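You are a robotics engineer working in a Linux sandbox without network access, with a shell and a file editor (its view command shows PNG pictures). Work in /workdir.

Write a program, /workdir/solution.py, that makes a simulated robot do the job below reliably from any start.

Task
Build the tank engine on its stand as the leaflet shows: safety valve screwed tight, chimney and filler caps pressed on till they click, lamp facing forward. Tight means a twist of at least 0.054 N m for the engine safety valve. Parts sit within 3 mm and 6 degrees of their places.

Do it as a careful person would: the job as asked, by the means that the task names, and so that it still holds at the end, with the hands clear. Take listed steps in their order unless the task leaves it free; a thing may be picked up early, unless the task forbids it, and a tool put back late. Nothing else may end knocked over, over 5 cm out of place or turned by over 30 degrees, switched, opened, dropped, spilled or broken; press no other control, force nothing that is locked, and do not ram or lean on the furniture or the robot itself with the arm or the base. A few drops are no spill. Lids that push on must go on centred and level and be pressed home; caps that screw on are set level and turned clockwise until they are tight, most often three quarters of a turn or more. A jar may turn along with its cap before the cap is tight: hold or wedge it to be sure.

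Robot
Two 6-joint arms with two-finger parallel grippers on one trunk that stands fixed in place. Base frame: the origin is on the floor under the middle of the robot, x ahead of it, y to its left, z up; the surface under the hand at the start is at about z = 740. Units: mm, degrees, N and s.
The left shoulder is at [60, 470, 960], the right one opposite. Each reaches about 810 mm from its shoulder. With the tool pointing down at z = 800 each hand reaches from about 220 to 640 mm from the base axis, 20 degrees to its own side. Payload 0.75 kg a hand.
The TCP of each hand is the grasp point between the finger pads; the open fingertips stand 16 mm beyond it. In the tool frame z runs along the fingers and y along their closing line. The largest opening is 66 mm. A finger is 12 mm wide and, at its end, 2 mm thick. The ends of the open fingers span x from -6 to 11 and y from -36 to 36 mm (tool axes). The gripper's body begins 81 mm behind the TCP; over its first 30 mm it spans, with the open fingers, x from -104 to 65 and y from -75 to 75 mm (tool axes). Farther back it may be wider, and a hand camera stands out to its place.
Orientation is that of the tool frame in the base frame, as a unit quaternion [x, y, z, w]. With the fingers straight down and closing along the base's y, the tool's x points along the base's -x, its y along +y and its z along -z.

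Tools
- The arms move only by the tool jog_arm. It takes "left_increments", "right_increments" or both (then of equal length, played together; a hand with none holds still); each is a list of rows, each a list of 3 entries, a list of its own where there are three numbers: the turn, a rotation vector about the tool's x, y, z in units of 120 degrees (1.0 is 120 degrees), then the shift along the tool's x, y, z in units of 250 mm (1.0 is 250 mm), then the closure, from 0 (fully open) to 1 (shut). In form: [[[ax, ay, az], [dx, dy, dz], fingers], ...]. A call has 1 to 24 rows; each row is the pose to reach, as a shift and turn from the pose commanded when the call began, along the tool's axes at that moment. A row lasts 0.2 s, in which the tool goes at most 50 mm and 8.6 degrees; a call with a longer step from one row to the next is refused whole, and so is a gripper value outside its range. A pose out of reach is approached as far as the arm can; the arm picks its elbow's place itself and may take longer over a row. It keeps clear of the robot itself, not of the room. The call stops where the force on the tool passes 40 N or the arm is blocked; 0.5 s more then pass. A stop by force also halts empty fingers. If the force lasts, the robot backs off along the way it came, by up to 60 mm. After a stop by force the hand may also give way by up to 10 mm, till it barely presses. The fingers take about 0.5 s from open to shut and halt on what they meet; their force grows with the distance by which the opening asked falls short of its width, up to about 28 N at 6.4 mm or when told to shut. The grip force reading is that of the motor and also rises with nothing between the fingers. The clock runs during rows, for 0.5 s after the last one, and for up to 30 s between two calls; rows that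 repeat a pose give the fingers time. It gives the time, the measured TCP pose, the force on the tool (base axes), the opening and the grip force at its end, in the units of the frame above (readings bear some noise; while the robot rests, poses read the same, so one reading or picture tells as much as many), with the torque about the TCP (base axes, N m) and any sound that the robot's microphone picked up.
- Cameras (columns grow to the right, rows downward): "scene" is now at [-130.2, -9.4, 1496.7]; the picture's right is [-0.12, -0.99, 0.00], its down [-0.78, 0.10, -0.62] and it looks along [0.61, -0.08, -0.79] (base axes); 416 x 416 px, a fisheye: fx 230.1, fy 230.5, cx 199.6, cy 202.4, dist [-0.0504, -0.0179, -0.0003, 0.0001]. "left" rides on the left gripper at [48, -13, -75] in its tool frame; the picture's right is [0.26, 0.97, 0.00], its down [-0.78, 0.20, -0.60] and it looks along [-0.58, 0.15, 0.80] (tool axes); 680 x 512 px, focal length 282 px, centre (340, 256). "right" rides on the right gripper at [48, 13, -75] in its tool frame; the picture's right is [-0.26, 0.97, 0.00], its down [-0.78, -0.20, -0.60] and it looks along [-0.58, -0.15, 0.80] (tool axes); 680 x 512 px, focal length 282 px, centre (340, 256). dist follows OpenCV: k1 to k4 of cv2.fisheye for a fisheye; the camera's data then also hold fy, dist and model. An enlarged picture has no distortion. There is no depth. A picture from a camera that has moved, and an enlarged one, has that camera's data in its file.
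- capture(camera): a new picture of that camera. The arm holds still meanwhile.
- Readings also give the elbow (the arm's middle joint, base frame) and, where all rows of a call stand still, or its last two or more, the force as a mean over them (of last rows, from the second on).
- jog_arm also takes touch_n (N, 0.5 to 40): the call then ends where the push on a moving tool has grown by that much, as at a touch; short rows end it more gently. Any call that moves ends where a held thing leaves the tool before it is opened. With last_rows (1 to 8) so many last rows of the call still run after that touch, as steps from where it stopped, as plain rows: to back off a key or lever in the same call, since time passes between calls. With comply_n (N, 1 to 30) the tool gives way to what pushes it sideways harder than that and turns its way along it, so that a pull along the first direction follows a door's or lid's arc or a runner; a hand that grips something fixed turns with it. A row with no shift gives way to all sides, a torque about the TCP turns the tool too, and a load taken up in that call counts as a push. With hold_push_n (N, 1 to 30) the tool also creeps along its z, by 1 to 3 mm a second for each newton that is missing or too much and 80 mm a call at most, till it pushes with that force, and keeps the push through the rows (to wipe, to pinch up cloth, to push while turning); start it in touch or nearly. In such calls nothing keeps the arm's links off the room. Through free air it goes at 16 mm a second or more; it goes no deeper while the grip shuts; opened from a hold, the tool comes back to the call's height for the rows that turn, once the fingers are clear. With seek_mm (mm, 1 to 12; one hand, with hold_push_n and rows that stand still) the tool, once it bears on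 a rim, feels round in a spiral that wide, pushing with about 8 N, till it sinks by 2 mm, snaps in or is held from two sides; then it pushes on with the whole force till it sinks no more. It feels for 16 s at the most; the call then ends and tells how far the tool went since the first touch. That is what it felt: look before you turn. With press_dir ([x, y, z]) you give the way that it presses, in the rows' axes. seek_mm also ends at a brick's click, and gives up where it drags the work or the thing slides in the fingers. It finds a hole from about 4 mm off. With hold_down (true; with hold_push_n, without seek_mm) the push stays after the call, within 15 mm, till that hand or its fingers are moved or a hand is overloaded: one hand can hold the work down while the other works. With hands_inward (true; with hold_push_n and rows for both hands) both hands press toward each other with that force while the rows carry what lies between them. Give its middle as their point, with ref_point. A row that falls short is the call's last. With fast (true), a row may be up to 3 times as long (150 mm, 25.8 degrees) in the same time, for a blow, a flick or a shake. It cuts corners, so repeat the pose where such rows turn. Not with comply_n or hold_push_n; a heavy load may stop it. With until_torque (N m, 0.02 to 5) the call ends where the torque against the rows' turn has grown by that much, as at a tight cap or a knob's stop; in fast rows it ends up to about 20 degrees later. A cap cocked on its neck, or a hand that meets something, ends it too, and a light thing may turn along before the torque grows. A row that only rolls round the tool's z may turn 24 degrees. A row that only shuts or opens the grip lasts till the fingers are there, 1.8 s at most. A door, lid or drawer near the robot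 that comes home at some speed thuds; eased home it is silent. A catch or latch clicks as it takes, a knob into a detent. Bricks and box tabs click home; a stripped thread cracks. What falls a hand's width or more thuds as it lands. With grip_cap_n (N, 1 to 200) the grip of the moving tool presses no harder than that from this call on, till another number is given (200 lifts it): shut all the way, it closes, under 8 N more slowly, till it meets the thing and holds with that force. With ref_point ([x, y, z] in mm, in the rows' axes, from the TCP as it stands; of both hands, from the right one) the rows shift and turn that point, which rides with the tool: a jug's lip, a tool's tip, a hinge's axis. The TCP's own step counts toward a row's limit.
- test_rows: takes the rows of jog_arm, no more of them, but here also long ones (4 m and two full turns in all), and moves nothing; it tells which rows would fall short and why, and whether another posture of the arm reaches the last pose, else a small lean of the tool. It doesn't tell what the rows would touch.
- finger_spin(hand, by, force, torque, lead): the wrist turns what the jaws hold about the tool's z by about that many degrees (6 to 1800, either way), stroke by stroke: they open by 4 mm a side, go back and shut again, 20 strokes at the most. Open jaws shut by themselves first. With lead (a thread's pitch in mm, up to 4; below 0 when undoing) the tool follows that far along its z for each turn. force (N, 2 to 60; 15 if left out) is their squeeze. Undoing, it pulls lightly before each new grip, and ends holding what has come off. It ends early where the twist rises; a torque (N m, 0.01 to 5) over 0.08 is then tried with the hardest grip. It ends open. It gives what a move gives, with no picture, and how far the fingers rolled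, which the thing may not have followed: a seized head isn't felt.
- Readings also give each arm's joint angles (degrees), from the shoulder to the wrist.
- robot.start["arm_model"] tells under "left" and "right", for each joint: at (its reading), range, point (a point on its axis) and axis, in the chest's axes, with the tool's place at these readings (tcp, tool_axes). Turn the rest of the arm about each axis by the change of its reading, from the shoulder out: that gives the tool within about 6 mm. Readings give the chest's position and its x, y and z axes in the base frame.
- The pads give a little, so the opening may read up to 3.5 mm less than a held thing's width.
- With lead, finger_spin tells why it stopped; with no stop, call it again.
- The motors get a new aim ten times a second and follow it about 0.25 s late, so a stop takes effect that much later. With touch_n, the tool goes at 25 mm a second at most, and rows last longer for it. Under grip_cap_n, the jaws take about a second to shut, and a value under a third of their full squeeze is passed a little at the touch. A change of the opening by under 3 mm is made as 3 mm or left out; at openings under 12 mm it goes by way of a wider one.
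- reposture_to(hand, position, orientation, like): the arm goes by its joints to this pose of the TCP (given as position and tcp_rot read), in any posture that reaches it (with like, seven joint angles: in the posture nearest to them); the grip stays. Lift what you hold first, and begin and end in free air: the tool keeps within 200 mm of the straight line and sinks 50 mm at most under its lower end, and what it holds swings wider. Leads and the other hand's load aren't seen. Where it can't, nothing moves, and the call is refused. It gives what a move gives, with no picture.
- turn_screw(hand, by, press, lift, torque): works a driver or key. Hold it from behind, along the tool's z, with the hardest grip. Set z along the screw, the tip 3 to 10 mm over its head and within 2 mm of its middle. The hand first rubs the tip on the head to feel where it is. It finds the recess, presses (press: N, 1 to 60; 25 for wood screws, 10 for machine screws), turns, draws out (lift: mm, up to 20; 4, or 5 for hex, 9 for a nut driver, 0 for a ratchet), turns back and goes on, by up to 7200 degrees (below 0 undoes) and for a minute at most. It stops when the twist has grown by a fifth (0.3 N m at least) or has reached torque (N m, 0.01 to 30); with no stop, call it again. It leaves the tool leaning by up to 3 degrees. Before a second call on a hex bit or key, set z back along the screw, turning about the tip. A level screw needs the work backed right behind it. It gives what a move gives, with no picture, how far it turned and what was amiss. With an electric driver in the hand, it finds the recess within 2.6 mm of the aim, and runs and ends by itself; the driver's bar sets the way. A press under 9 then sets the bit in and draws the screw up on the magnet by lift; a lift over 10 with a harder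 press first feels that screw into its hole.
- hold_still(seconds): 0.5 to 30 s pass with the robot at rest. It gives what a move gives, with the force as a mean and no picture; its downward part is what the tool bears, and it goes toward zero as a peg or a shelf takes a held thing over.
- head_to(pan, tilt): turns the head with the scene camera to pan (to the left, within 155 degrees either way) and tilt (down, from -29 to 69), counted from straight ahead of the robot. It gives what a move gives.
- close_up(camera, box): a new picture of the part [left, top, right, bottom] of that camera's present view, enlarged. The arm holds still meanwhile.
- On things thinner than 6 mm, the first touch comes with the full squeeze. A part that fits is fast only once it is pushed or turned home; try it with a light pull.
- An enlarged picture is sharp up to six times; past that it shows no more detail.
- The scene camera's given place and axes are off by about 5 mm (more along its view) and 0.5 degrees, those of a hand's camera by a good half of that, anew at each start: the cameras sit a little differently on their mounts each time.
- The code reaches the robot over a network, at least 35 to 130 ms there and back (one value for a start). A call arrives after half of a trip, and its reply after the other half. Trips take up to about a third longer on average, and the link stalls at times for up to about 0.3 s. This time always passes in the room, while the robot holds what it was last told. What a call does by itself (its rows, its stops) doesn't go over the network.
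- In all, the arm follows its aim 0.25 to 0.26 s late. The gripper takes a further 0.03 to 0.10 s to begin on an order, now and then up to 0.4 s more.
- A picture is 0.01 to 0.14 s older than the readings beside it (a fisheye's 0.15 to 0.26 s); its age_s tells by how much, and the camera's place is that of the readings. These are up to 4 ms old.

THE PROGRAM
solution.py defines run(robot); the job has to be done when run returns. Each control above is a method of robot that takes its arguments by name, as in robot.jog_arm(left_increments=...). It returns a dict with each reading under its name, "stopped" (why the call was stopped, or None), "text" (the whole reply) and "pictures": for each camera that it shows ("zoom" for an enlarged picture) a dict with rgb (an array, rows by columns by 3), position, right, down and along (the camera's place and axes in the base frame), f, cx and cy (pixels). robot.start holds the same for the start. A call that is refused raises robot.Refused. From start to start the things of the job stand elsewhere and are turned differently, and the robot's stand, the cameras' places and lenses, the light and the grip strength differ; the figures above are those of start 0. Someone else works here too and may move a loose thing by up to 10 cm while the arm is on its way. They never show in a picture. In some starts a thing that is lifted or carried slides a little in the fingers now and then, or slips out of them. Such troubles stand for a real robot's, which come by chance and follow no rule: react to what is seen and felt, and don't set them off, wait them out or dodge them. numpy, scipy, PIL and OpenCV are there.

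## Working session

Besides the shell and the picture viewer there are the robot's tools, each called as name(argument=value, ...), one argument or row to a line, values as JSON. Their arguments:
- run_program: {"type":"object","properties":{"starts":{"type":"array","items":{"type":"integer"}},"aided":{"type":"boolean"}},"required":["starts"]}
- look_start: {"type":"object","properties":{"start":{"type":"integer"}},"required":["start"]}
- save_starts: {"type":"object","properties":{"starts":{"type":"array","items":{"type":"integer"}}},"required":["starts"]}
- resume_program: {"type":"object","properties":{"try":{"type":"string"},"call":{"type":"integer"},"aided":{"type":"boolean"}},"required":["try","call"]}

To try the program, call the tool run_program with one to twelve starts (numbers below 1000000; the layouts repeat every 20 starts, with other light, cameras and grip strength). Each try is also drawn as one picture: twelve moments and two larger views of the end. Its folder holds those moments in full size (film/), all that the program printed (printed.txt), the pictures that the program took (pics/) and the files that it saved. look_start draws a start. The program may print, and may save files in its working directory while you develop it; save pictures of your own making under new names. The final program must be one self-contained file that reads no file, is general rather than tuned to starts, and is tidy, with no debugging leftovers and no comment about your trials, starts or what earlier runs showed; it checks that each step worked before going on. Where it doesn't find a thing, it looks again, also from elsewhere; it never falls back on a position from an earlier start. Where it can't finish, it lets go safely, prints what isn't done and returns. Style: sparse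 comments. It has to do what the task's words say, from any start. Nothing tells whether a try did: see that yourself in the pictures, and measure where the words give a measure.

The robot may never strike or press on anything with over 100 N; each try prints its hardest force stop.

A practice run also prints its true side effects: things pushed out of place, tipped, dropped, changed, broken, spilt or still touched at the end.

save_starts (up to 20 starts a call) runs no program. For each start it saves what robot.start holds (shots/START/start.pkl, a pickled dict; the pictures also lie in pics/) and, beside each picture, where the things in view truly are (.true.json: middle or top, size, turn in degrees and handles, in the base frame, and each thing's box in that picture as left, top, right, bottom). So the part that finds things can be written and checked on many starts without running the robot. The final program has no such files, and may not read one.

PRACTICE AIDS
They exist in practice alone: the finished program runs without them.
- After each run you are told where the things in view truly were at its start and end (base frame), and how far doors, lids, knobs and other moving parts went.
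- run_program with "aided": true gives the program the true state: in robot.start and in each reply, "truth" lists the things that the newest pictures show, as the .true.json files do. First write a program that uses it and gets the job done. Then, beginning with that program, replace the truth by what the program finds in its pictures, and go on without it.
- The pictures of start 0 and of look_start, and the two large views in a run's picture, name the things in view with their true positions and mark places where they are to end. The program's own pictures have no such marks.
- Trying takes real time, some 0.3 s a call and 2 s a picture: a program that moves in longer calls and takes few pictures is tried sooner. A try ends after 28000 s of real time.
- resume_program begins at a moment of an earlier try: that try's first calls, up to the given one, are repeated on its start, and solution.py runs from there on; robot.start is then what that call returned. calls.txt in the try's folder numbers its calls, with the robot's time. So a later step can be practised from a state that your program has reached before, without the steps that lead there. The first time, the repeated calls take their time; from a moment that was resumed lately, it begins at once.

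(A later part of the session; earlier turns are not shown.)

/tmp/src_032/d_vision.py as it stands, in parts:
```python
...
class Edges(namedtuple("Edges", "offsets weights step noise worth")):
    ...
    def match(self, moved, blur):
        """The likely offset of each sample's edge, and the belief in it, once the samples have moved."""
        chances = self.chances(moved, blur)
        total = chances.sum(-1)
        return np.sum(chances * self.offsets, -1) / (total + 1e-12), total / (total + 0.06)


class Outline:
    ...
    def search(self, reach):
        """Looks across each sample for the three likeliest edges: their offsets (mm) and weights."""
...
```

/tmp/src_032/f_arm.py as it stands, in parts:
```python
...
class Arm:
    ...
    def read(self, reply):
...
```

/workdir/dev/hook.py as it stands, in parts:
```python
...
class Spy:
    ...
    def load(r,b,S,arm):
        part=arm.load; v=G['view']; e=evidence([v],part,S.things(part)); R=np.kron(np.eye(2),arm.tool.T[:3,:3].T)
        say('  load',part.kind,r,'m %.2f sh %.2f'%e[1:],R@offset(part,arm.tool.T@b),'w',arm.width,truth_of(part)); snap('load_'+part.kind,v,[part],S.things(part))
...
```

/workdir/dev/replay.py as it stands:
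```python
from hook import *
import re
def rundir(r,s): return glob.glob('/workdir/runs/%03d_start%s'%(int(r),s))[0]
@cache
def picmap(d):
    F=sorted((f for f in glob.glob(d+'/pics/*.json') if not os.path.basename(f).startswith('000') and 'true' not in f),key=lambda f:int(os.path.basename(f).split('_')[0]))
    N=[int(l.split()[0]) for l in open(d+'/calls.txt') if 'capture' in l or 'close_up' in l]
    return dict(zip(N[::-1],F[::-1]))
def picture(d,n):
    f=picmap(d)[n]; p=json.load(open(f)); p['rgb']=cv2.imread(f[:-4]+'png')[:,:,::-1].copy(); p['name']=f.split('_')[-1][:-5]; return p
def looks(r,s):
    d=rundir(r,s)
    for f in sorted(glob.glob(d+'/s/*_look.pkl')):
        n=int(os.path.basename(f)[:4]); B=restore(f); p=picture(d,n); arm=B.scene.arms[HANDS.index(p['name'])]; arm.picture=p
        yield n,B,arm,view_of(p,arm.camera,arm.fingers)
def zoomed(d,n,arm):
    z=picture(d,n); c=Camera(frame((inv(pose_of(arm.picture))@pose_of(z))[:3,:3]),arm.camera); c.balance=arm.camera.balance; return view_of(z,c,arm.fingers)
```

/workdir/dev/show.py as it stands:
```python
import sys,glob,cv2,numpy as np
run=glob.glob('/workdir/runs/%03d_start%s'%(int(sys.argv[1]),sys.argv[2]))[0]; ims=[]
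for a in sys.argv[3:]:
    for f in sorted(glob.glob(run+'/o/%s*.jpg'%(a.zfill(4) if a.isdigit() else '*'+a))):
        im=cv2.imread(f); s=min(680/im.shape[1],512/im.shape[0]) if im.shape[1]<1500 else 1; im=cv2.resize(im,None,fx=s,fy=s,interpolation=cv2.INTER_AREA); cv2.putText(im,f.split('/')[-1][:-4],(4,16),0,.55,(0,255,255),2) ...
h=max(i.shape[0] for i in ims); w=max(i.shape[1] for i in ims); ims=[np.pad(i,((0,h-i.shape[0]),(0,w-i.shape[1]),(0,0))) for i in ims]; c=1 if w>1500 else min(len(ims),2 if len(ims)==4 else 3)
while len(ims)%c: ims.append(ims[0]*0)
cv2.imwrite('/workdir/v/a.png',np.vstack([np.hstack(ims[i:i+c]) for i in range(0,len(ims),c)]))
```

```bash
cd /workdir; sed -n 1,200p src/c_models.py
```

```text
from b_shape import *


# ---------------------------------------------------------------- the kit: x forward, y left, z up from a part's foot

WOOD, BOARD, SLATE, PAPER, YELLOW, GREEN, BLACK, RED, BLUE, BRASS, COPPER, STEEL, WHITE, CREAM, SPOKES, COAL, DIM = range(17)
SIDES = (1, -1)
FOOTPLATE_PINS = [(111.0, 0), (88.0, 0), (70.0, 0), (47.0, 0), (-42.0, 0), (91.0, 36.0), (75.0, 36.0), (-77.5, 0)] + [
    (x, s * y) for s in SIDES for x, y in ((33.0, 34.5), (-32.0, 34.5), (-77.5, 35.0), (-110.5, 18.0))]


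def holes(radius, *places):
    return [(lathe([(radius, -0.1), (radius, 0)], (x, y, 0), sides=16), DIM) for x, y in places]


def bench():
    pieces = [(box(-380.0, 380.0, -110.0, 200.0, -9.0, 0), BOARD), (box(-140.0, 140.0, -42.0, 42.0, 0, 8.0), SLATE),
              (lathe([(10.0, 0), (10.0, 8.8)], (90.0, -80.0, 0)), WOOD)]
    for s in SIDES:
        pieces += [(box(-112.0, 112.0, s * 23.0, s * 28.7, 8.0, 16.0), STEEL),
                   (box(s * 112.0, s * 124.0, -15.0, 15.0, 8.0, 33.8) + [2, 0, 0], WOOD)]
        for x, way in ((45.0, 1), (45.0, -1), (-45.0, 1), (-45.0, -1)):
            wedge = [(x + way * 6.8, 16.0), (x + way * 21.0, 16.0), (x + way * 21.0, 24.0), (x + way * 17.8, 24.0)]
            pieces.append((prism(wedge, s * 22.8, s * 28.9), YELLOW))
    for x in (230.0, 315.0):
        for y in (119.0, 171.0):
            pieces.append((box(x - 21.0, x + 21.0, y - 3.0, y + 3.0, 0, 3.0), WOOD))
            for s in SIDES:
                wedge = [(x + s * 6.8, 3.0), (x + s * 21.0, 3.0), (x + s * 21.0, 11.1), (x + s * 17.8, 11.1)]
                pieces.append((prism(wedge, y - 3.0, y + 3.0), WOOD))
    return pieces


def table():
    return [(box(-625, 625, -560, 240, -39, -9), WOOD)]


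def leaflet():
    return [(prism([(0, 0), (150, 274), (210, 0)], -210.5, 210.5), PAPER)]


def wheelset():
    pieces = [(lathe([(3.5, -20.0), (3.5, 20.0)], axis="y", sides=12), STEEL)]
    for s in SIDES:
        pieces += [(lathe([(21.0, s * 20.0), (21.0, s * 21.3)], axis="y", sides=36), STEEL),
                   (lathe([(19.0, s * 21.3), (19.0, s * 28.4)], axis="y", sides=36), STEEL),
                   (lathe([(15.9, s * 28.4), (15.9, s * 28.4 + s / 5)], axis="y"), SPOKES)]
    return pieces


def chassis():
    pieces = [(box(36.0, 120.0, -46.0, 46.0, -2.8, 0), BLACK), (box(-120.0, -26.0, -46.0, 46.0, -2.8, 0), BLACK)]
    for s in SIDES:
        y = s * 16.0, s * 19.0
        pieces += [(box(-26.0, 36.0, s * 16.0, s * 46.0, -2.8, 0), BLACK),
                   (box(s * 116.0, s * 120.0, -45.0, 45.0, -27.0, -2.8), RED),
                   (lathe([(3.9, s * 120.0), (3.9, s * 127.0)], (0, 0, -15.0), "x", 12), BLACK),
                   (lathe([(9.0, s * 127.0), (9.0, s * 128.5)], (0, 0, -15.0), "x", 20), STEEL),
                   (box(-51, 47, *y, -22.5, -2.8), BLACK), (box(-43, 39, *y, -35, -22.5), BLACK),
                   (lathe([(8.5, 72.2), (8.5, 99.7)], (0, s * 32.0, -17.0), "x", 16), GREEN)]
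        pieces += [(prism([(slot, -2.8), (e * 116.0, -2.8), (e * 116.0, -24), (e * 71, -35.0), (slot, -35.0)], *y), BLACK)
                   for e, slot in ((1, 47), (-1, -51))]
    return pieces + [(lathe([(2.5, 0), (2.5, 5.3), (1.4, 7.1)], (x, y, 0), sides=12), STEEL) for x, y in FOOTPLATE_PINS]


def toolbox():
    return [(box(-15.0, 15.0, -7.5, 7.5, 0, 15.6), RED), (box(-15.5, 15.5, -8.0, 8.0, 15.6, 17.6), BLACK)] + holes(3.2, (8, 0), (-8, 0))


def tank():
    badge = lathe([(1, -10.7), (1, 10.7)], axis="y", sides=20) * [9.7, 1, 6.0] + [0, 0, 14.8]
    return [(box(-52.5, 52.5, -10.5, 10.5, 0, 29.0), GREEN), (badge, RED),
            (lathe([(3.85, 29.0), (3.85, 34.4), (3.1, 36.0)], (40.0, 0, 0), sides=16), BRASS)] + holes(3.2, (32.5, 0), (-32.5, 0))


def lamp():
    return [(lathe([(7.0, 0), (7.0, 19.0)], sides=20), WHITE), (lathe([(7.0, 19.0), (4.0, 22.0)], sides=20), WHITE),
            (lathe([(4.0, 22.0), (4.0, 25.0)], sides=16), WHITE),
            (lathe([(5.0, 4.8), (5.0, 8.0)], (0, 0, 13.0), "x", 20), BRASS),
            (lathe([(3.7, 8.0), (2.2, 8.8), (0, 9.2)], (0, 0, 13.0), "x", 12), BRASS)] + holes(3.2, (0, 0))


def smokebox():
    return [(box(-17.5, 17.5, -18.0, 18.0, 0, 8.0), BLACK), (box(-17.5, 17.5, -16.0, 16.0, 8.0, 20), BLACK),
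            (lathe([(24.0, -18.0), (24.0, 18.0)], (0, 0, 36.0), "x", 36), BLACK),
            (lathe([(19.7, 18.0), (19.7, 19.8), (8, 22.2)], (0, 0, 36.0), "x"), BLACK),
            (box(21, 23.2, -1.0, 1.0, 36.0, 45.0), STEEL),
            (lathe([(12.0, 55), (12.0, 61.0)], sides=24), BLACK),
            (lathe([(4.8, 61.0), (4.8, 69.2), (3.8, 71.0)], sides=16), COPPER)]


def boiler():
    pieces = [(lathe([(21.0, -57.0), (21.0, 57.0)], (0, 0, 36.0), "x", 36), GREEN),
              (box(36.0, 52.0, -15.0, 15.0, 0, 22), BLACK), (box(-56.9, -33.0, -15.0, 15.0, 0, 22), BLACK),
              (lathe([(11.0, 52), (11.0, 58.0)], (37.0, 0, 0), sides=24), GREEN),
              (lathe([(4.0, 58.0), (4.0, 65.2), (2.9, 67.0)], (37.0, 0, 0), sides=16), COPPER),
              (lathe([(13.0, 51), (13.0, 58.0)], (3.0, 0, 0), sides=24), GREEN),
              (lathe([(6.5, 58.0), (6.5, 65.2), (5.4, 67.0)], (3.0, 0, 0), sides=16), COPPER),
              (lathe([(8.0, 55), (8.0, 65.5)], (-33.0, 0, 0), sides=20), COPPER)]
    return pieces + [(lathe([(21.3, x - 1.6), (21.3, x + 1.6)], (0, 0, 36.0), "x", 36), BRASS)
                     for x in (-54.5, -16.5, 19.5, 54.5)]


def valve():
    return [(lathe([(2.9, -6.8), (3.5, -6.0), (3.5, 0)], sides=16), BRASS),
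            (lathe([(8.66, 0), (8.66, 5.0)], sides=6), BRASS),
            (lathe([(6.5, 5.0), (8.0, 7.0), (8.0, 21.0), (6.7, 22.2)], sides=24), BRASS),
            (lathe([(5.5, 22.2), (5.5, 23.8)], sides=16), STEEL)]


def sand_dome():
    return [(lathe([(10.95, 0), (10.95, 0.8), (10.4, 3.0)]), GREEN),
            (lathe([(10.4, 3.0), (10.4, 13.0), (9.65, 15.6), (7.4, 18.1), (4.0, 19.7)]), GREEN),
            (lathe([(4.0, 19.7), (4.0, 21.7), (0, 22.6)], sides=16), BRASS)] + holes(4.7, (0, 0))


def steam_dome():
    return [(lathe([(13.4, 0), (13.4, 0.5), (12.45, 3.0)]), BRASS),
            (lathe([(12.45, 3.0), (12.45, 17.0), (11.85, 21.0), (9.2, 24.2), (4.7, 26.3), (0, 27.0)]), BRASS)] + holes(7.2, (0, 0))


def bunker():
    return [(box(-9.25, 9.25, -30.0, 30.0, 0, 36.0), GREEN), (box(-8, 8, -29, 29, 36.0, 39.5), COAL)] + holes(3.2, (0, 18), (0, -18))


def gas_tank():
    return [(lathe([(12.0, 0), (12.75, 0.8), (12.75, 38.0), (8.5, 43.0)]), BLUE),
            (lathe([(2.8, 43.0), (2.8, 48.9)], sides=12), BLUE)] + holes(3.2, (0, 0))


def cab():
    pieces = []
    for s in SIDES:
        y = s * 41.5, s * 44.0
        pieces += [(box(s * 20.0, s * 22.5, -44.0, 44.0, 0, 84.0), GREEN), (box(-20.0, 20.0, *y, 0, 41.8), GREEN),
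                   (box(-20.0, 20.0, *y, 76.0, 84.0), GREEN), (box(-20.0, 20.0, s * 28.0, s * 41.5, 0, 5.2), BLACK),
                   (box(-14.5, 14.5, s * 41.5, s * 45.0, 41.8, 42.8), BRASS),
                   (box(s * 19.9, s * 20.0, -41.5, 41.5, 0, 80), DIM), (box(-20.0, 20.0, s * 41.4, s * 41.5, 0, 41.8), DIM)]
        for e in SIDES:
            pieces += [(box(e * 14.5, e * 20.0, *y, 41.8, 76.0), GREEN),
                       (lathe([(10.1, s * 19.6), (10.1, s * 22.9)], (0, e * 27.0, 66.0), "x", 20), BRASS)]
    return pieces


def roof():
    arch = [(y, 6.2 + 1.3 + 7.2 * (1 - (y / 48.0) ** 2)) for y in np.linspace(-48.0, 48.0, 11)]
    return [(prism(arch + [(-48.0, 6.2), (48.0, 6.2)], -26.5, 26.5, "x"), CREAM),
            (box(-8.9, 8.9, -8.9, 8.9, 14, 24.8), BLACK), (box(-18, 18, -40, 40, 0, 6.2), BLACK)]


def cap():
    return [(lathe([(7.5, 0), (7.5, 10.4), (6.5, 12.2)], sides=24), BRASS),
            (lathe([(6.5, 12.2), (6.5, 12.2 + 1 / 8)], sides=24), BRASS)] + holes(4.6, (0, 0))


def chimney():
    return [(lathe([(12.0, 0), (12.0, 0.7), (7.75, 6.6)]), BLACK), (lathe([(7.75, 6.6), (7.75, 37.8)], sides=24), BLACK),
            (lathe([(7.75, 37.8), (10.8, 42.6), (10.8, 45.5)]), COPPER), (lathe([(8.95, 45.5), (8.95, 48.0)]), COPPER)]


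def finger():
    """The finger on the tool's +y side, shut."""
    blade = np.vstack([box(-2.2, 7.8, 0.05, 1.45, 17.0, 17.0), box(-23.8, 20.1, 6.0, 29.5, -45.5, -45.5)])
    base = [(-23.8, -45.5), (20.1, -45.5), (19.0, -57.5), (19.0, -80), (-6.1, -80), (-25.1, -53.5)]
    return [(blade, BLACK), (lathe([(8.8, 6.7), (8.8, 25.3)], (18.5, 0, -49.8), "y", 24), BLACK),
            (prism(base, 6.3, 25.3), BLACK)]


def palm():
    return [(box(-27, 37, -77.5, 77.5, -108, -77), BLACK), (box(35, 72, -30, 30, -100, -63.5), BLACK),
            (prism([(-25, -108), (-25, -135), (-68, -147), (-108, -128), (-98, -102)], -28, 28), BLACK),
            (box(-34, 34, -34, 34, -235, -108), BLACK)]


def shroud():
    """More than all that a hand may hide."""
    return [(np.vstack([box(-20, 25, -50, 50, 30, 30), box(-45, 85, -95, 95, -150, -60)]), BLACK),
            (box(-130, 50, -50, 50, -250, -80), BLACK)]


def platform():
    """What the robot keeps its hands away from, in its base frame."""
    return [(box(-100, 205, -700, 700, 700, 858), BLACK)]


MODELS = {"wheelset": wheelset, "chassis": chassis, "toolbox": toolbox, "tank": tank, "lamp": lamp,
          "smokebox": smokebox, "boiler": boiler, "valve": valve, "sand dome": sand_dome, "steam dome": steam_dome,
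          "bunker": bunker, "gas tank": gas_tank, "cab": cab, "roof": roof, "cap": cap, "chimney": chimney,
          "bench": bench, "table": table, "leaflet": leaflet, "finger": finger, "palm": palm,
          "shroud": shroud, "platform": platform}
SHAPES = {kind: Shape(model(), 0 if kind == "finger" else 0.15) for kind, model in MODELS.items()}
SHAPES["board"], SHAPES["fixtures"] = Shape(bench()[:1]), Shape(bench()[1:])
SHAPES["other finger"] = Shape([(corners * [1, -1, 1], paint) for corners, paint in finger()])

# Large and telling parts come first: what they explain can't be taken for a small one.
KIT = {"chassis": 1, "cab": 1, "boiler": 1, "tank": 2, "roof": 1, "smokebox": 1, "bunker": 1, "gas tank": 1, "wheelset": 2,
       "chimney": 1, "steam dome": 1, "toolbox": 1, "sand dome": 1, "valve": 1, "lamp": 1, "cap": 2}
WEIGHTS = {"chassis": 0.64, "boiler": 0.45, "smokebox": 0.3, "wheelset": 0.14, "cab": 0.15, "tank": 0.1, "bunker": 0.1, "gas tank": 0.08}
ROUND = ("gas tank", "chimney", "steam dome", "sand dome", "valve", "cap")
TWO_WAY = ("toolbox", "bunker", "cab", "roof")
```

```bash
cd /workdir; grep -h -E "load .* m 0\.[0-4]" runs/032_*/trace.txt runs/029_*/trace.txt | grep -v boiler | cut -c1-150 | head -20; echo; awk '$1>=540 && $1<=720' runs/032_start24/trace.txt | grep -v -E "follow|look" | cut -c1-200 | head -90
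```

```text
563 924s   load valve True m 0.43 sh 1.00 [-0.2, -0.1, -1.1, -2.3, -0.0, -0.5] w 14.40 truth-me [-4.1, 3.7, -0.2] t90 y162.0
133 242s   load valve True m 0.48 sh 1.00 [0.3, -0.1, -0.3, 1.2, -2.0, 0.7] w 14.70 truth-me [-7.1, 6.5, 2.7] t88 y144.0
827 1409s   load cap True m 0.48 sh 1.00 [0.1, -0.0, -0.1, 0.1, -0.1, 0.1] w 14.10 truth-me [-7.7, 6.5, 1.5] t0 y110.0
928 1582s   load cap True m 0.47 sh 1.00 [-0.2, 0.2, -0.2, -0.1, -0.3, 0.0] w 13.80 truth-me [-0.8, -3.0, 1.6] t0 y-15.0
932 1595s   load cap True m 0.34 sh 1.00 [0.1, 0.1, -0.4, -0.0, -0.2, 0.0] w 13.80 
408 614s   load valve True m 0.45 sh 1.00 [-0.2, 0.0, -0.8, -0.1, 3.5, 0.9] w 14.70 truth-me [0.6, -8.7, 1.1] t90 y71.0
901 1509s   load cap True m 0.47 sh 1.00 [0.0, 0.0, -0.1, -0.2, 0.1, -0.2] w 14.00 
434 652s   load valve True m 0.44 sh 1.00 [-0.1, -0.0, -0.3, -0.8, 0.6, -0.4] w 14.60 truth-me [-2.4, 3.0, 0.7] t90 y90.0
438 664s   load valve True m 0.45 sh 1.00 [-0.2, 0.0, 0.2, -0.5, -0.1, 0.1] w 14.50 truth-me [-4.5, 2.7, 1.2] t93 y-122.0
993 1622s   load cap True m 0.45 sh 1.00 [0.7, 0.2, -2.3, 1.1, -5.5, 0.1] w 14.10 truth-me [-1.9, -7.4, -2.4] t0 y-96.0
996 1636s   load cap True m 0.31 sh 1.00 [-1.2, -0.2, 2.3, -1.1, 5.7, 0.0] w 14.10 truth-me [0.8, -7.0, -0.1] t5 y-109.0
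821 1372s   load cap False m 0.48 sh 1.00 [0.8, 0.2, -3.2, 0.8, -5.4, -0.3] w 14.00 
847 1453s   load cap True m 0.42 sh 1.00 [0.0, 0.1, 0.1, -0.2, 0.1, -0.2] w 14.00 
723 1181s   load gas tank True m 0.49 sh 0.82 [0.4, 0.2, -0.5, 0.1, 1.1, 0.5] w 24.50 truth-me [-8.3, 4.9, 0.6] t1 y-57.0
982 1656s   load cap True m 0.39 sh 1.00 [0.0, -0.1, -0.2, 0.1, -0.1, 0.0] w 13.90 truth-me [69.3, 1.4, -24.7] t0 y18.0
412 685s   load lamp False m 0.42 sh 0.96 [0.2, -0.2, 0.2, -1.1, 0.0, 7.5] w 12.60 truth-me [10.7, 0.3, -2.5] t0 y-31.0
557 892s   load valve True m 0.40 sh 1.00 [-0.1, -0.1, -0.5, -0.1, 0.2, 0.4] w 14.60 truth-me [12.0, -1.0, -1.3] t103 y179.0
841 1509s   load gas tank True m 0.48 sh 0.92 [0.5, 0.2, -0.6, 0.0, 0.8, 0.2] w 24.50 truth-me [9.1, 0.5, -2.2] t1 y36.0
979 1752s   load cap True m 0.37 sh 1.00 [0.0, 0.0, -0.0, -0.0, 0.0, 0.1] w 13.90 
113 161s   load cap True m 0.41 sh 1.00 [-0.1, -0.3, 0.2, -0.0, 2.0, 0.0] w 13.90 

540 891s    settle [[-0.4, -0.2, 0.3], [-0.1, -0.2, 0.5]] calls 4
543 894s     creep [0.2, 0.3, 0.7] [0.5, -0.3, -0.0] F 3
544 896s     grip 51.30 w 51.40 f 0.10 [-0.2, 0.3, 0.1]
549 902s SEATED boiler m 0.79 [-0.0, -0.2, 0.1] [-0.1, 0.4, -0.2] hd 90 views 2 truth-me [-4.1, 2.6, -0.6] t0 y-90.0 cpu 160 wall 1546
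549 902s FITTED boiler
549 902s  plan valve right cost 11.54 stage [313.   7. 757.] tilts 11 10 w 16.00 4.6s
552 910s   exam valve True m 0.78 sh 1.00 [-0.2, 0.0, -0.8, 1.4, -0.3, -0.3] up 0.03 riv [] truth-me [-3.5, 3.4, 0.7] t90 y162.0
558 920s    settle [[0.4, 1.2, 0.7]] calls 6
559 921s     creep [-1.0, -1.1, -0.6] [-0.2, 0.1, 0.2] F 12
560 922s     grip 0.00 w 14.40 f 32.80 [0.3, 0.8, -0.1]
563 924s   load valve True m 0.43 sh 1.00 [-0.2, -0.1, -1.1, -2.3, -0.0, -0.5] w 14.40 truth-me [-4.1, 3.7, -0.2] t90 y162.0
563 924s  plan valve right cost 10.80 stage [310.   6. 757.] tilts 12 10 w 14.40 2.6s
567 936s   load valve True m 0.51 sh 1.00 [-0.1, -0.1, 0.2, -1.0, 0.2, 0.1] w 14.40 truth-me [-2.7, 1.8, 0.0] t92 y38.0
569 939s     creep [0.1, -2.2, -0.1] [-0.3, 0.1, -0.2] F 7
570 941s     grip 22.40 w 22.60 f 0.10 [-0.3, 0.1, -0.1]
571 943s  plan valve right cost 6.18 final tilts 25 65 w 16.00 2.3s
574 947s   exam valve True m 0.74 sh 1.00 [-0.5, -0.7, 0.5, -0.8, -0.2, 0.6] up 0.01 riv [] truth-me [-3.1, 3.1, -0.5] t90 y38.0
578 953s    settle [[0.2, -1.0, 0.1]] calls 4
579 954s     creep [0.2, 1.3, 1.2] [0.5, -0.3, -0.1] F 5
580 955s     grip 0.00 w 14.40 f 32.90 [-0.0, 1.0, 0.0]
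583 957s   load valve True m 0.59 sh 1.00 [0.3, -0.1, 0.1, -0.1, 0.3, -0.0] w 14.40 truth-me [-2.5, 2.4, -1.0] t90 y38.0
583 957s  plan valve right cost 3.81 final tilts 25 65 w 14.40 1.0s
587 966s   load valve True m 0.61 sh 1.00 [-0.1, -0.0, 0.0, -0.2, 0.2, 0.2] w 14.40 truth-me [-3.5, 3.9, 0.2] t2 y-164.0
591 972s    settle [[-0.1, 0.5, -1.2], [-0.1, 0.5, -1.2]] calls 4
593 974s     creep [0.1, -0.2, 0.2] [-0.3, 0.4, -0.4] F 3
594 975s     grip 0.00 w 14.90 f 14.70 [0.2, 0.0, -0.1]
596 979s     grip 26.00 w 25.90 f 0.10 [-0.1, -0.1, -0.1]
600 990s     grip 0.00 w 14.90 f 12.60 [0.3, 0.3, 0.1]
602 995s     grip 26.00 w 25.90 f 0.10 [-0.1, -0.1, -0.3]
605 1004s     grip 0.00 w 14.90 f 13.50 [-0.4, -0.0, 1.0]
607 1008s     grip 26.00 w 25.90 f 0.10 [0.0, -0.2, -0.1]
610 1016s     grip 0.00 w 14.90 f 13.30 [-0.1, 0.2, 0.5]
612 1021s     grip 26.00 w 25.90 f 0.00 [-0.7, -0.9, -1.0]
615 1029s     grip 0.00 w 14.90 f 12.80 [0.7, 0.3, 0.3]
617 1034s     grip 26.00 w 25.90 f 0.00 [0.0, -0.1, -0.1]
620 1042s     grip 0.00 w 14.90 f 10.90 [0.1, 0.2, -0.1]
622 1047s     grip 26.00 w 25.90 f 0.10 [-0.1, -0.2, -0.3]
625 1055s     grip 0.00 w 14.90 f 12.30 [0.7, 0.1, 1.2]
627 1061s     grip 26.00 w 25.90 f 0.00 [-0.1, -0.1, -0.1]
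630 1069s     grip 0.00 w 14.90 f 12.00 [0.0, -0.1, 0.3]
632 1073s     grip 26.00 w 25.90 f 0.00 [-0.1, -0.1, -0.1]
635 1082s     grip 0.00 w 14.90 f 12.80 [0.6, 0.1, 0.6]
637 1086s     grip 26.00 w 25.90 f 0.10 [-0.3, -0.1, 0.0]
640 1094s     grip 0.00 w 14.90 f 11.20 [0.3, 0.1, 0.4]
642 1099s     grip 26.00 w 25.90 f 0.10 [-0.1, -0.1, -0.1]
645 1107s     grip 0.00 w 14.90 f 12.80 [0.4, 0.4, 1.3]
647 1112s     grip 26.00 w 25.90 f 0.10 [-0.4, -1.1, -0.6]
651 1123s     grip 0.00 w 14.90 f 12.50 [0.5, 0.2, 0.4]
653 1128s     grip 26.00 w 25.90 f 0.20 [-0.2, -0.0, -0.2]
656 1136s     grip 0.00 w 14.90 f 12.40 [0.2, -0.1, 1.7]
658 1141s     grip 26.00 w 25.90 f 0.10 [-0.1, -0.1, -0.1]
661 1149s     grip 0.00 w 14.90 f 12.40 [0.4, -0.3, 0.6]
663 1154s     grip 26.00 w 25.90 f 0.00 [-0.5, -0.2, -0.4]
666 1162s     grip 0.00 w 14.90 f 12.20 [-0.3, 0.5, 1.8]
668 1167s     grip 26.00 w 25.90 f 0.10 [-0.1, -0.2, -0.4]
671 1175s     grip 0.00 w 14.90 f 12.80 [-0.0, 0.2, 0.4]
673 1178s     grip 30.40 w 30.00 f 0.10 [-0.6, -0.3, -0.4]
680 1184s SEATED safety valve m 0.63 [0.1, -0.1, 0.4] [-0.2, -0.1, -0.5] hd -105 views 2 truth-me [-3.3, 2.9, 0.5] t0 y-165.0 cpu 174 wall 2049
680 1184s  plan valve right cost 0.36 final tilts 10 10 w 16.00 1.3s
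683 1188s   exam valve True m 0.82 sh 1.00 [-0.3, -1.7, -0.1, -6.4, 2.2, -0.0] up 0.99 riv [] truth-me [-3.0, 4.6, 0.7] t0 y-165.0
683 1188s  plan valve right cost 0.44 final tilts 7 7 w 16.00 1.3s
686 1195s   exam valve True m 0.77 sh 1.00 [0.4, 1.4, 1.0, 6.1, -2.3, 0.2] up 1.00 riv [] truth-me [-3.4, 3.2, -0.3] t0 y-165.0
686 1195s  plan valve right cost 0.33 final tilts 10 10 w 16.00 1.2s
689 1201s   exam valve True m 0.84 sh 1.00 [0.2, -1.6, -1.2, -7.2, -0.3, 0.1] up 0.99 riv [] truth-me [-3.6, 4.8, 0.9] t0 y-165.0
689 1201s  plan valve right cost 0.46 final tilts 8 8 w 16.00 1.2s
692 1208s   exam valve True m 0.74 sh 1.00 [-0.0, 1.4, 1.7, 6.3, -0.1, 0.2] up 1.00 riv [] truth-me [-3.6, 3.4, -0.9] t0 y-165.0
692 1208s  plan valve right cost 0.32 final tilts 9 9 w 16.00 1.1s
696 1216s   exam valve True m 0.83 sh 1.00 [-0.3, -1.4, -1.9, -6.2, 1.8, -0.2] up 0.99 riv [] truth-me [-3.3, 4.8, 1.0] t0 y-165.0
696 1216s  plan valve right cost 0.47 final tilts 7 7 w 16.00 1.3s
699 1223s   exam valve True m 0.73 sh 1.00 [-0.2, 1.2, 1.8, 6.2, -0.2, 0.1] up 1.00 riv [] truth-me [-3.1, 3.6, -0.8] t0 y-165.0
699 1223s  plan valve right cost 0.32 final tilts 10 10 w 16.00 1.2s
702 1227s   exam valve True m 0.84 sh 1.00 [-0.3, 2.0, -1.2, 6.7, 2.0, -0.2] up 0.99 riv [] truth-me [-2.8, 1.7, 0.4] t0 y-165.0
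702 1227s  plan valve right cost 0.42 final tilts 11 11 w 16.00 1.3s
706 1235s   exam valve True m 0.84 sh 1.00 [0.9, -1.0, 0.9, -5.2, -3.6, 0.2] up 1.00 riv [] truth-me [-3.7, 2.6, -0.5] t0 y-165.0
706 1235s  plan valve right cost 0.33 final tilts 10 10 w 16.00 1.2s
709 1238s   exam valve True m 0.84 sh 1.00 [0.1, -2.0, -1.4, -7.0, -0.6, -0.0] up 0.99 riv [] truth-me [-3.8, 4.6, 0.9] t0 y-165.0
709 1238s  plan valve right cost 0.46 final tilts 7 7 w 16.00 1.2s
712 1246s   exam valve True m 0.77 sh 1.00 [-0.4, 1.7, 1.4, 6.6, 1.3, -0.3] up 1.00 riv [] truth-me [-3.4, 2.9, -0.5] t0 y-165.0
712 1246s  plan valve right cost 0.33 final tilts 10 10 w 16.00 1.2s
716 1253s   exam valve True m 0.84 sh 1.00 [-0.3, -1.4, -1.2, -6.5, 1.4, 0.0] up 0.99 riv [] truth-me [-3.1, 4.3, 0.7] t0 y-165.0
716 1253s  plan valve right cost 0.45 final tilts 7 7 w 16.00 1.2s
719 1260s   exam valve True m 0.77 sh 1.00 [0.3, 1.4, 0.8, 6.2, -1.4, -0.2] up 1.00 riv [] truth-me [-3.4, 2.9, -0.1] t0 y-165.0
719 1260s  plan valve right cost 0.34 final tilts 10 10 w 16.00 1.2s
```

```bash
cd /workdir; awk '$1>=925 && $1<=1016' runs/032_start24/trace.txt | grep -v -E "follow|look" | cut -c1-170 | head -50; python3 dev/why.py 32:24:1000:cap 2>&1 | tail
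```

```text
925 1567s     grip 17.90 w 18.00 f 0.10 [-0.1, 0.2, -0.1]
931 1572s SEATED cab m 0.67 [0.6, -0.1, -0.3] [-0.1, 0.0, 0.3] hd 91 views 2 truth-me [-4.3, 2.5, 0.2] t0 y90.0 cpu 224 wall 2676
931 1572s FITTED cab
931 1572s  plan roof right cost 1.15 final tilts 15 15 w 17.80 0.1s
934 1577s   exam roof True m 0.91 sh 0.93 [-0.3, 0.2, -0.1, -0.1, -0.5, -0.1] up 1.00 riv [] truth-me [-4.1, 3.3, -0.9] t0 y146.0
938 1583s    settle [[-0.0, 0.1, -0.5]] calls 4
939 1584s     creep [0.3, 0.2, -0.1] [0.5, 0.1, -0.0] F 3
940 1586s     grip 0.00 w 17.00 f 33.30 [-0.2, -0.3, -0.1]
942 1587s   load roof True m 0.85 sh 0.73 [0.0, 0.1, 0.0, 0.8, 0.3, 0.0] w 17.00 truth-me [-4.1, 3.6, -0.4] t0 y145.0
942 1587s  plan roof right cost 0.26 final tilts 15 15 w 17.00 0.1s
944 1592s   load roof True m 0.76 sh 0.73 [0.1, 0.0, -0.0, -0.2, -0.1, -0.1] w 17.00 truth-me [-3.8, 2.3, -0.9] t2 y90.0
946 1595s    settle [[0.2, 0.1, 1.5], [0.2, 0.1, 1.4]] calls 2
948 1597s     creep [0.1, 0.4, 0.5] [0.0, -0.1, 0.3] F 7
949 1599s     grip 33.00 w 33.10 f 0.00 [-0.7, -0.5, -0.7]
955 1604s SEATED roof m 0.86 [0.1, 0.4, -0.3] [0.2, -0.6, -0.0] hd 90 views 2 truth-me [-3.9, 3.1, -0.2] t0 y90.0 cpu 226 wall 2729
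955 1604s FITTED roof
955 1604s  plan cap right cost 2.98 final tilts 9 10 w 15.00 7.0s
955 1604s  plan cap none 10.2s
958 1625s   exam cap True m 0.90 sh 1.00 [-0.4, -0.3, 0.2, -0.8, -0.6, 0.4] up 1.00 riv [] truth-me [-3.5, 2.8, -0.6] t0 y156.0
962 1631s    settle [[-0.7, -0.4, -1.1]] calls 4
964 1633s     creep [2.2, -0.3, -0.2] [0.1, -0.5, 0.2] F 2
965 1634s     grip 0.00 w 13.90 f 33.00 [0.1, -0.7, -1.0]
968 1636s   load cap True m 0.80 sh 1.00 [0.1, -0.1, -0.6, 0.1, 0.3, 0.0] w 13.90 truth-me [-4.5, 2.7, -0.0] t1 y155.0
968 1636s  plan cap right cost 0.88 final tilts 11 10 w 13.90 6.4s
971 1647s   load cap True m 0.51 sh 1.00 [0.1, 0.0, -0.0, -0.0, -0.2, 0.1] w 13.90 truth-me [-3.2, 3.5, 0.3] t0 y-129.0
977 1656s    settle [[-0.2, -0.2, -2.0], [-0.2, -0.2, -2.0]] calls 6
979 1658s     creep [-0.7, -0.0, -1.1] [0.1, 0.1, 0.1] F 3
980 1659s     grip 21.90 w 22.10 f 0.00 [-0.1, 0.0, -0.5]
984 1664s   exam cap True m 0.74 sh 1.00 [-0.5, 0.6, 0.1, -0.3, -0.4, 0.0] up 1.00 riv [] truth-me [-2.8, 2.4, -1.2] t0 y-129.0
988 1670s    settle [[0.7, 0.6, 1.0]] calls 4
990 1672s     creep [-0.0, -0.3, 0.1] [-0.0, -0.2, -0.3] F 5
991 1674s    ! jog_arm ['heard: snap']
992 1675s    press True [0.3, 0.2, -1.2] calls 2
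995 1677s SEATED right filler cap m 0.74 [0.3, 0.5, 0.8] [-0.2, -0.0, -0.1] hd 15 views 1 truth-me [-3.3, 2.6, -1.0] t0 y-129.0 cpu 251 wall 2867
995 1677s FITTED right filler cap
995 1677s  plan cap none 12.3s
995 1677s >>> left filler cap: there is no way to bring the left filler cap to its place
998 1695s   exam cap True m 0.73 sh 1.00 [-0.4, 0.8, 0.6, 1.4, 0.2, 0.4] up -1.00 riv [] truth-me [-3.6, 2.0, -1.3] t180 y38.0
998 1695s  plan cap none 13.6s
998 1695s >>> left filler cap: there is no way to bring the left filler cap to its place
1001 1716s   exam cap True m 0.76 sh 1.00 [0.3, -1.1, -0.7, -1.6, -0.5, -0.3] up -1.00 riv [] truth-me [-3.9, 3.1, -0.6] t180 y38.0
1001 1716s  plan cap none 13.1s
1001 1716s >>> left filler cap: there is no way to bring the left filler cap to its place
1004 1738s   exam cap True m 0.74 sh 1.00 [-0.2, 1.3, 0.4, 1.2, 0.2, 0.1] up -1.00 riv [] truth-me [-3.7, 1.8, -1.0] t180 y38.0
1004 1738s  plan cap none 13.9s
1004 1738s >>> left filler cap: there is no way to bring the left filler cap to its place
1007 1761s   exam cap True m 0.76 sh 1.00 [0.1, -0.8, -0.1, -0.4, -0.3, -0.3] up -1.00 riv [] truth-me [-3.8, 2.6, -1.0] t180 y38.0
1007 1761s  plan cap none 13.7s
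1007 1761s >>> left filler cap: there is no way to bring the left filler cap to its place
1010 1783s   exam cap True m 0.74 sh 1.00 [-0.2, 0.3, 0.2, 0.4, 0.6, -0.3] up -1.00 riv [] truth-me [-3.7, 2.3, -1.1] t180 y38.0
== 32:24:1000:cap
cap at [ 614. -174.  747.] z axis [ 0.    0.01 -1.  ] x axis [ 0.26 -0.97 -0.01] bench [ 484. -133.  749.] near []
 picks all [ 0 11] min 6.6 z [ 0.    0.36 -0.93] q [ 21.  68.  37.  22.  69. 104.] w 15.0
 picks no loose [ 0 11] min 6.6 z [ 0.    0.36 -0.93] q [ 21.  68.  37.  22.  69. 104.] w 15.0
 picks floors [  0 119] min 1.8 z [ 0.26  0.05 -0.96] q [  30.   60.   51.   -6.   55. -155.] w 15.0
 drops [345 420] [0.9 0.4]
 leg None
```

```bash
cd /workdir; cat > /tmp/vt.py <<'E'
import pickle,re,sys,glob,numpy as np
for s in (24,26,35,36,38,39,20,29):
    T=dict(pickle.load(open('runs/032_start%d/log.pkl'%s,'rb'))[0]); L=open('runs/032_start%d/trace.txt'%s).read().split('\n')
    out=[]
    for l in L:
        m=re.match(r'(\d+) \d+s     grip 26.00',l)
        if m:
            n=int(m[1]); k=max(k for k in T if k<n); t=T[k]
            hand='left' if abs(float(re.search(r'left_width: (\S+)',t)[1])-15)<2 else 'right'
            out.append(eval(re.search(hand+r'_ft_torque: (\[.*?\])',t)[1])[2])
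    print(s,out, [l for t in T.values() for l in t.split('\n') if 'heard' in l and 'crack' in l])
E
python3 /tmp/vt.py
```

```text
24 [0.04, 0.06, 0.11, 0.08, 0.1, 0.11, 0.11, 0.11, 0.1, 0.08, 0.12, 0.11, 0.0, 0.18, 0.16] []
26 [0.12, 0.14, 0.16, 0.15, 0.15, 0.15, 0.13, 0.15, 0.14, 0.12, 0.23, 0.22] []
35 [0.15, 0.16, 0.1, 0.11, 0.14, 0.12, 0.1, 0.13, 0.07, 0.13, 0.12, 0.13, 0.11, 0.16, 0.14, 0.15, 0.12, 0.1, 0.13, 0.19, 0.22, 0.18, 0.18, 0.13, 0.17, 0.13, 0.11, 0.15, -0.07] []
36 [0.17, 0.13, 0.11, 0.1, 0.16, 0.17, 0.17, 0.13, 0.16, 0.12, 0.26, 0.14, 0.14, 0.15, 0.15, 0.15, 0.18] []
38 [0.15, 0.12, 0.15, 0.14, 0.11, 0.09, 0.1, 0.12, 0.12, 0.09, 0.14, 0.1, 0.13, 0.13, 0.16, 0.09] []
39 [0.13, 0.1, 0.13, 0.13, 0.1, 0.11, 0.09, 0.12, 0.13, -0.01, 0.07, 0.1, 0.1, 0.08, 0.11, 0.14, 0.17, 0.13, 0.1, 0.18, 0.15, 0.14, 0.11, 0.13, 0.14, 0.17] []
20 [0.19, 0.15, 0.15, 0.16, 0.17, 0.18, 0.15, 0.17, 0.15, 0.25, 0.1, 0.09, 0.09, 0.07, 0.1, 0.15] []
29 [0.1, -0.1, 0.15, 0.13, 0.1, 0.15, 0.09, 0.13, 0.14, 0.22, 0.1, 0.11, 0.09, 0.11, 0.13, 0.14] []
```

```bash
cd /workdir; awk '$1>=192 && $1<=270' runs/032_start27/trace.txt | cut -c1-190 | head -70; grep -n "exam toolbox\|exam roof" runs/032_start27/trace.txt | cut -c1-200
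```

```text
192 277s     grip 45.70 w 45.90 f 0.10 [0.4, -2.0, 1.4]
193 280s     follow None [-1.4, -0.3, -3.8] q3 67 F 4
195 284s     follow None [-0.3, 1.2, -1.2] q3 110 F 6
196 287s     follow None [-1.0, -0.2, -1.5] q3 64 F 11
198 287s SEATED chassis m 0.82 [-0.3, 0.3, -0.2] [0.2, -0.0, 0.4] hd 91 views 2 truth-me [-10.0, -4.6, 0.8] t0 y-89.0 cpu 42 wall 569
198 287s FITTED chassis
198 287s  plan toolbox right cost 13.20 stage [324.  -3. 747.] tilts 2 2 w 30.50 0.9s
199 293s     follow None [0.4, 0.3, 0.0] q3 122 F 8
201 293s   exam toolbox True m 0.86 sh 1.00 [-0.3, 0.1, 0.1, 2.5, 2.5, 0.3] up 0.08 riv [] truth-me [-10.6, -4.0, -0.1] t89 y67.0
202 294s     follow None [0.1, 0.2, -0.2] q3 121 F 6
203 296s     follow None [-0.0, -0.5, 0.6] q3 122 F 9
203 296s    settle [[-0.1, 0.5, -0.5]] calls 2
205 298s     creep [0.8, 0.4, 6.0] [0.3, -0.3, -0.1] F 41
206 299s     follow None [-0.0, 0.4, -1.1] q3 121 F 5
206 299s >>> toolbox: the fingers didn't get round the toolbox
206 299s  plan toolbox right cost 13.06 stage [383.  -5. 756.] tilts 1 3 w 30.50 0.9s
208 306s     follow None [0.5, 0.2, 0.4] q3 124 F 8
210 306s   exam toolbox True m 0.70 sh 1.00 [0.6, -0.5, 0.4, -0.8, -2.7, -0.4] up 0.03 riv [] truth-me [-11.2, -3.5, -0.5] t89 y67.0
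211 308s     follow None [-0.0, -0.9, -0.2] q3 125 F 4
212 310s     follow None [0.2, -0.6, -0.2] q3 126 F 6
212 310s    settle [[-0.1, 0.6, 0.2]] calls 2
214 311s     creep [0.7, 0.1, 5.3] [0.1, -0.5, -0.0] F 40
215 312s    ! jog_arm ['stopped in row 1 (right hand): the force on the tool passed its limit at 40 N (the readings are from after the stop); the commanded pose is now the measured one']
215 312s >>> toolbox: the right arm stopped: stopped in row 1 (right hand): the force on the tool passed its limit at 40 N (the readings are from after the stop); the commanded pose is now t
217 314s  plan toolbox right cost 15.30 stage [383.  -5. 756.] tilts 22 22 w 30.50 0.9s
219 322s     follow None [-0.0, -0.1, -0.6] q3 114 F 7
221 322s   exam toolbox True m 0.77 sh 1.00 [-0.6, 0.6, -1.3, -0.6, 5.1, 0.0] up 0.11 riv [] truth-me [-10.6, -4.1, 0.9] t89 y67.0
221 322s  plan toolbox right cost 17.39 stage [383.  -5. 756.] tilts 7 2 w 17.60 1.0s
222 326s     follow None [0.8, -0.1, 0.8] q3 118 F 9
224 326s   exam toolbox True m 0.66 sh 1.00 [0.4, -0.2, 0.7, -0.6, -4.4, 0.1] up 0.03 riv [] truth-me [-11.0, -3.9, 0.1] t89 y67.0
225 328s     follow None [0.6, -0.3, 0.6] q3 120 F 15
226 330s    ! jog_arm ['stopped in row 5 (right hand): the force on the tool passed its limit at 47 N (the readings are from after the stop); the commanded pose is now the measured one']
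226 330s >>> toolbox: the right arm stopped: stopped in row 5 (right hand): the force on the tool passed its limit at 47 N (the readings are from after the stop); the commanded pose is now t
228 332s  plan toolbox right cost 15.06 stage [321.   0. 747.] tilts 2 2 w 17.60 0.9s
230 339s     follow None [0.5, -0.4, -0.9] q3 123 F 4
232 339s   exam toolbox True m 0.71 sh 0.98 [-1.4, -0.9, -3.6, -0.9, 7.2, 1.2] up 0.14 riv [] truth-me [-9.5, -3.0, 3.7] t89 y68.0
232 339s  plan toolbox none 0.2s
232 339s >>> toolbox: there is no way to bring the toolbox to its place
233 342s     follow None [0.3, 0.3, 0.2] q3 144 F 8
235 342s   exam toolbox True m 0.67 sh 1.00 [1.5, 1.7, 2.3, 2.0, -8.4, -0.5] up 0.02 riv [] truth-me [-11.0, -4.7, 1.4] t89 y68.0
235 342s  plan toolbox right cost 15.24 stage [321.   0. 747.] tilts 1 2 w 17.60 1.0s
236 346s     follow None [-1.0, -0.9, -0.2] q3 125 F 8
238 346s   exam toolbox True m 0.67 sh 1.00 [-0.0, -0.3, 1.1, -0.0, 2.4, 0.4] up 0.06 riv [] truth-me [-10.9, -4.4, 0.3] t89 y68.0
239 348s     follow None [-0.3, 0.2, -0.4] q3 124 F 6
240 349s     follow None [-0.9, -1.5, 0.7] q3 124 F 13
241 351s     follow None [1.0, 1.7, -0.3] q3 124 F 8
242 352s     follow None [0.9, 0.5, 0.6] q3 123 F 13
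242 352s    settle [[-0.9, -0.5, -0.7]] calls 4
244 354s    ! jog_arm ['stopped in row 2 (right hand): the force on the tool passed its limit at 43 N (the readings are from after the stop); the commanded pose is now the measured one']
244 354s >>> toolbox: the right arm stopped: stopped in row 2 (right hand): the force on the tool passed its limit at 43 N (the readings are from after the stop); the commanded pose is now t
246 356s  plan toolbox right cost 15.81 stage [383.  -5. 756.] tilts 23 22 w 30.50 0.9s
247 361s     follow None [-0.6, -0.2, -0.9] q3 113 F 8
249 361s   exam toolbox True m 0.78 sh 1.00 [-0.2, 0.1, -0.8, -0.4, 2.5, -0.4] up 0.10 riv [] truth-me [-10.8, -4.5, 1.1] t89 y68.0
250 363s     follow None [0.4, -0.4, -0.7] q3 112 F 7
251 364s     follow None [0.8, -1.9, 3.8] q3 111 F 21
252 365s     follow None [-0.7, -0.1, -3.1] q3 112 F 6
253 367s     follow None [-0.0, -0.6, 3.8] q3 111 F 26
253 367s    settle [[0.2, 0.6, -3.8]] calls 4
255 369s    ! jog_arm ['stopped in row 2 (right hand): the force on the tool passed its limit at 45 N (the readings are from after the stop); the commanded pose is now the measured one']
255 369s >>> toolbox: the right arm stopped: stopped in row 2 (right hand): the force on the tool passed its limit at 45 N (the readings are from after the stop); the commanded pose is now t
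257 371s  plan toolbox right cost 19.29 stage [383.  -5. 756.] tilts 2 3 w 30.50 1.0s
259 378s     follow None [0.7, 0.2, 0.5] q3 122 F 9
261 378s   exam toolbox True m 0.70 sh 1.00 [0.5, -0.5, 1.6, 0.2, -4.2, 0.0] up 0.03 riv [] truth-me [-11.3, -4.0, -0.5] t89 y68.0
262 380s     follow None [0.0, 0.0, -0.4] q3 125 F 4
263 381s     follow None [0.5, -0.3, -0.6] q3 125 F 11
263 381s    settle [[-0.4, 0.3, 0.6]] calls 2
265 383s     creep [1.0, 0.5, 5.0] [0.2, -0.4, 0.0] F 39
266 385s     follow None [0.1, 1.4, -1.3] q3 124 F 5
266 385s >>> toolbox: the fingers didn't get round the toolbox
266 385s  plan tank left cost 9.63 final tilts 45 45 w 21.00 0.1s
56:76 107s   exam roof True m 0.85 sh 1.00 [-0.4, -0.3, 0.8, 0.5, 0.3, -0.1] up 1.00 riv [] truth-me [-10.4, -4.1, -0.6] t0 y-86.0
60:81 110s   exam toolbox True m 0.67 sh 1.00 [-0.3, 0.0, 0.7, -0.7, -1.0, 0.3] up 0.02 riv [] truth-me [-11.0, -3.9, 0.0] t89 y67.0
172:201 293s   exam toolbox True m 0.86 sh 1.00 [-0.3, 0.1, 0.1, 2.5, 2.5, 0.3] up 0.08 riv [] truth-me [-10.6, -4.0, -0.1] t89 y67.0
181:210 306s   exam toolbox True m 0.70 sh 1.00 [0.6, -0.5, 0.4, -0.8, -2.7, -0.4] up 0.03 riv [] truth-me [-11.2, -3.5, -0.5] t89 y67.0
190:221 322s   exam toolbox True m 0.77 sh 1.00 [-0.6, 0.6, -1.3, -0.6, 5.1, 0.0] up 0.11 riv [] truth-me [-10.6, -4.1, 0.9] t89 y67.0
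193:224 326s   exam toolbox True m 0.66 sh 1.00 [0.4, -0.2, 0.7, -0.6, -4.4, 0.1] up 0.03 riv [] truth-me [-11.0, -3.9, 0.1] t89 y67.0
199:232 339s   exam toolbox True m 0.71 sh 0.98 [-1.4, -0.9, -3.6, -0.9, 7.2, 1.2] up 0.14 riv [] truth-me [-9.5, -3.0, 3.7] t89 y68.0
203:235 342s   exam toolbox True m 0.67 sh 1.00 [1.5, 1.7, 2.3, 2.0, -8.4, -0.5] up 0.02 riv [] truth-me [-11.0, -4.7, 1.4] t89 y68.0
206:238 346s   exam toolbox True m 0.67 sh 1.00 [-0.0, -0.3, 1.1, -0.0, 2.4, 0.4] up 0.06 riv [] truth-me [-10.9, -4.4, 0.3] t89 y68.0
216:249 361s   exam toolbox True m 0.78 sh 1.00 [-0.2, 0.1, -0.8, -0.4, 2.5, -0.4] up 0.10 riv [] truth-me [-10.8, -4.5, 1.1] t89 y68.0
226:261 378s   exam toolbox True m 0.70 sh 1.00 [0.5, -0.5, 1.6, 0.2, -4.2, 0.0] up 0.03 riv [] truth-me [-11.3, -4.0, -0.5] t89 y68.0
727:763 1139s   exam roof True m 0.89 sh 0.89 [0.2, 0.4, 0.2, -0.2, 0.1, -0.0] up 1.00 riv [] truth-me [-10.7, -4.5, -0.8] t0 y-86.0
738:773 1152s   exam roof True m 0.81 sh 0.68 [0.2, -0.0, -0.1, 0.3, -0.0, -0.0] up 1.00 riv [] truth-me [-10.9, -4.5, -0.6] t0 y-86.0
751:786 1171s   exam roof True m 0.79 sh 0.74 [-0.1, 0.4, 0.4, -0.5, -0.2, -0.2] up 1.00 riv [] truth-me [-9.8, -3.9, -1.0] t0 y-86.0
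764:798 1187s   exam roof True m 0.87 sh 0.89 [1.0, 0.0, -0.8, -0.1, 0.5, 0.0] up 1.00 riv [] truth-me [-9.9, -3.9, -0.3] t0 y-86.0
777:811 1206s   exam roof True m 0.86 sh 0.98 [0.1, -0.1, 0.0, 0.5, -0.5, 0.1] up 1.00 riv [] truth-me [-10.0, -3.8, -0.3] t0 y-86.0
790:823 1222s   exam roof True m 0.68 sh 0.53 [-0.4, 0.4, 0.7, 0.6, -0.0, -0.0] up 1.00 riv [] truth-me [-9.6, -4.2, -1.0] t0 y-86.0
802:836 1242s   exam roof True m 0.83 sh 1.00 [0.2, 0.3, -0.7, -0.7, 0.2, -0.1] up 1.00 riv [] truth-me [-9.8, -4.5, -0.4] t0 y-86.0
```

```bash
cd /workdir; python3 dev/show.py 32 27 200 201 762 763 772 773; awk '$1>=760 && $1<=783' runs/032_start27/trace.txt | cut -c1-190
```

```text
761 1139s     follow None [2.1, 0.7, 0.3] q3 83 F 5
763 1139s   exam roof True m 0.89 sh 0.89 [0.2, 0.4, 0.2, -0.2, 0.1, -0.0] up 1.00 riv [] truth-me [-10.7, -4.5, -0.8] t0 y-86.0
764 1140s     follow None [3.1, 1.1, 1.8] q3 84 F 4
765 1142s     follow None [2.4, 1.8, 1.6] q3 84 F 4
766 1143s     follow None [1.6, 0.1, 1.8] q3 84 F 4
767 1145s     follow None [0.4, -0.4, 1.5] q3 85 F 5
767 1145s    settle [[-0.5, 0.3, -1.5]] calls 4
769 1147s     creep [1.5, -0.6, 6.5] [0.1, -0.2, -0.3] F 25
770 1148s     follow None [-0.3, -0.2, 1.2] q3 83 F 5
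770 1148s >>> roof: the fingers didn't get round the roof
770 1148s  plan roof right cost 2.16 final tilts 35 35 w 17.80 0.1s
771 1152s     follow None [2.4, 1.8, 2.7] q3 120 F 8
773 1152s   exam roof True m 0.81 sh 0.68 [0.2, -0.0, -0.1, 0.3, -0.0, -0.0] up 1.00 riv [] truth-me [-10.9, -4.5, -0.6] t0 y-86.0
774 1154s     follow None [1.8, 1.6, 0.8] q3 120 F 3
775 1155s     follow None [0.7, 1.3, 1.3] q3 120 F 7
776 1156s     follow None [1.6, 1.1, 1.8] q3 121 F 9
777 1158s     follow None [1.4, 0.4, 1.3] q3 120 F 13
778 1159s     follow None [0.6, 0.0, -0.2] q3 121 F 8
779 1161s     follow None [1.1, 0.2, 1.2] q3 120 F 11
779 1161s    settle [[-1.3, -0.1, -1.1]] calls 6
781 1162s     creep [4.3, 2.0, 6.3] [0.8, -0.7, -0.5] F 29
782 1164s     follow None [0.6, 0.7, -0.1] q3 120 F 8
782 1164s >>> roof: the fingers didn't get round the roof
782 1164s  plan roof right cost 2.15 final tilts 35 35 w 17.80 0.1s
```

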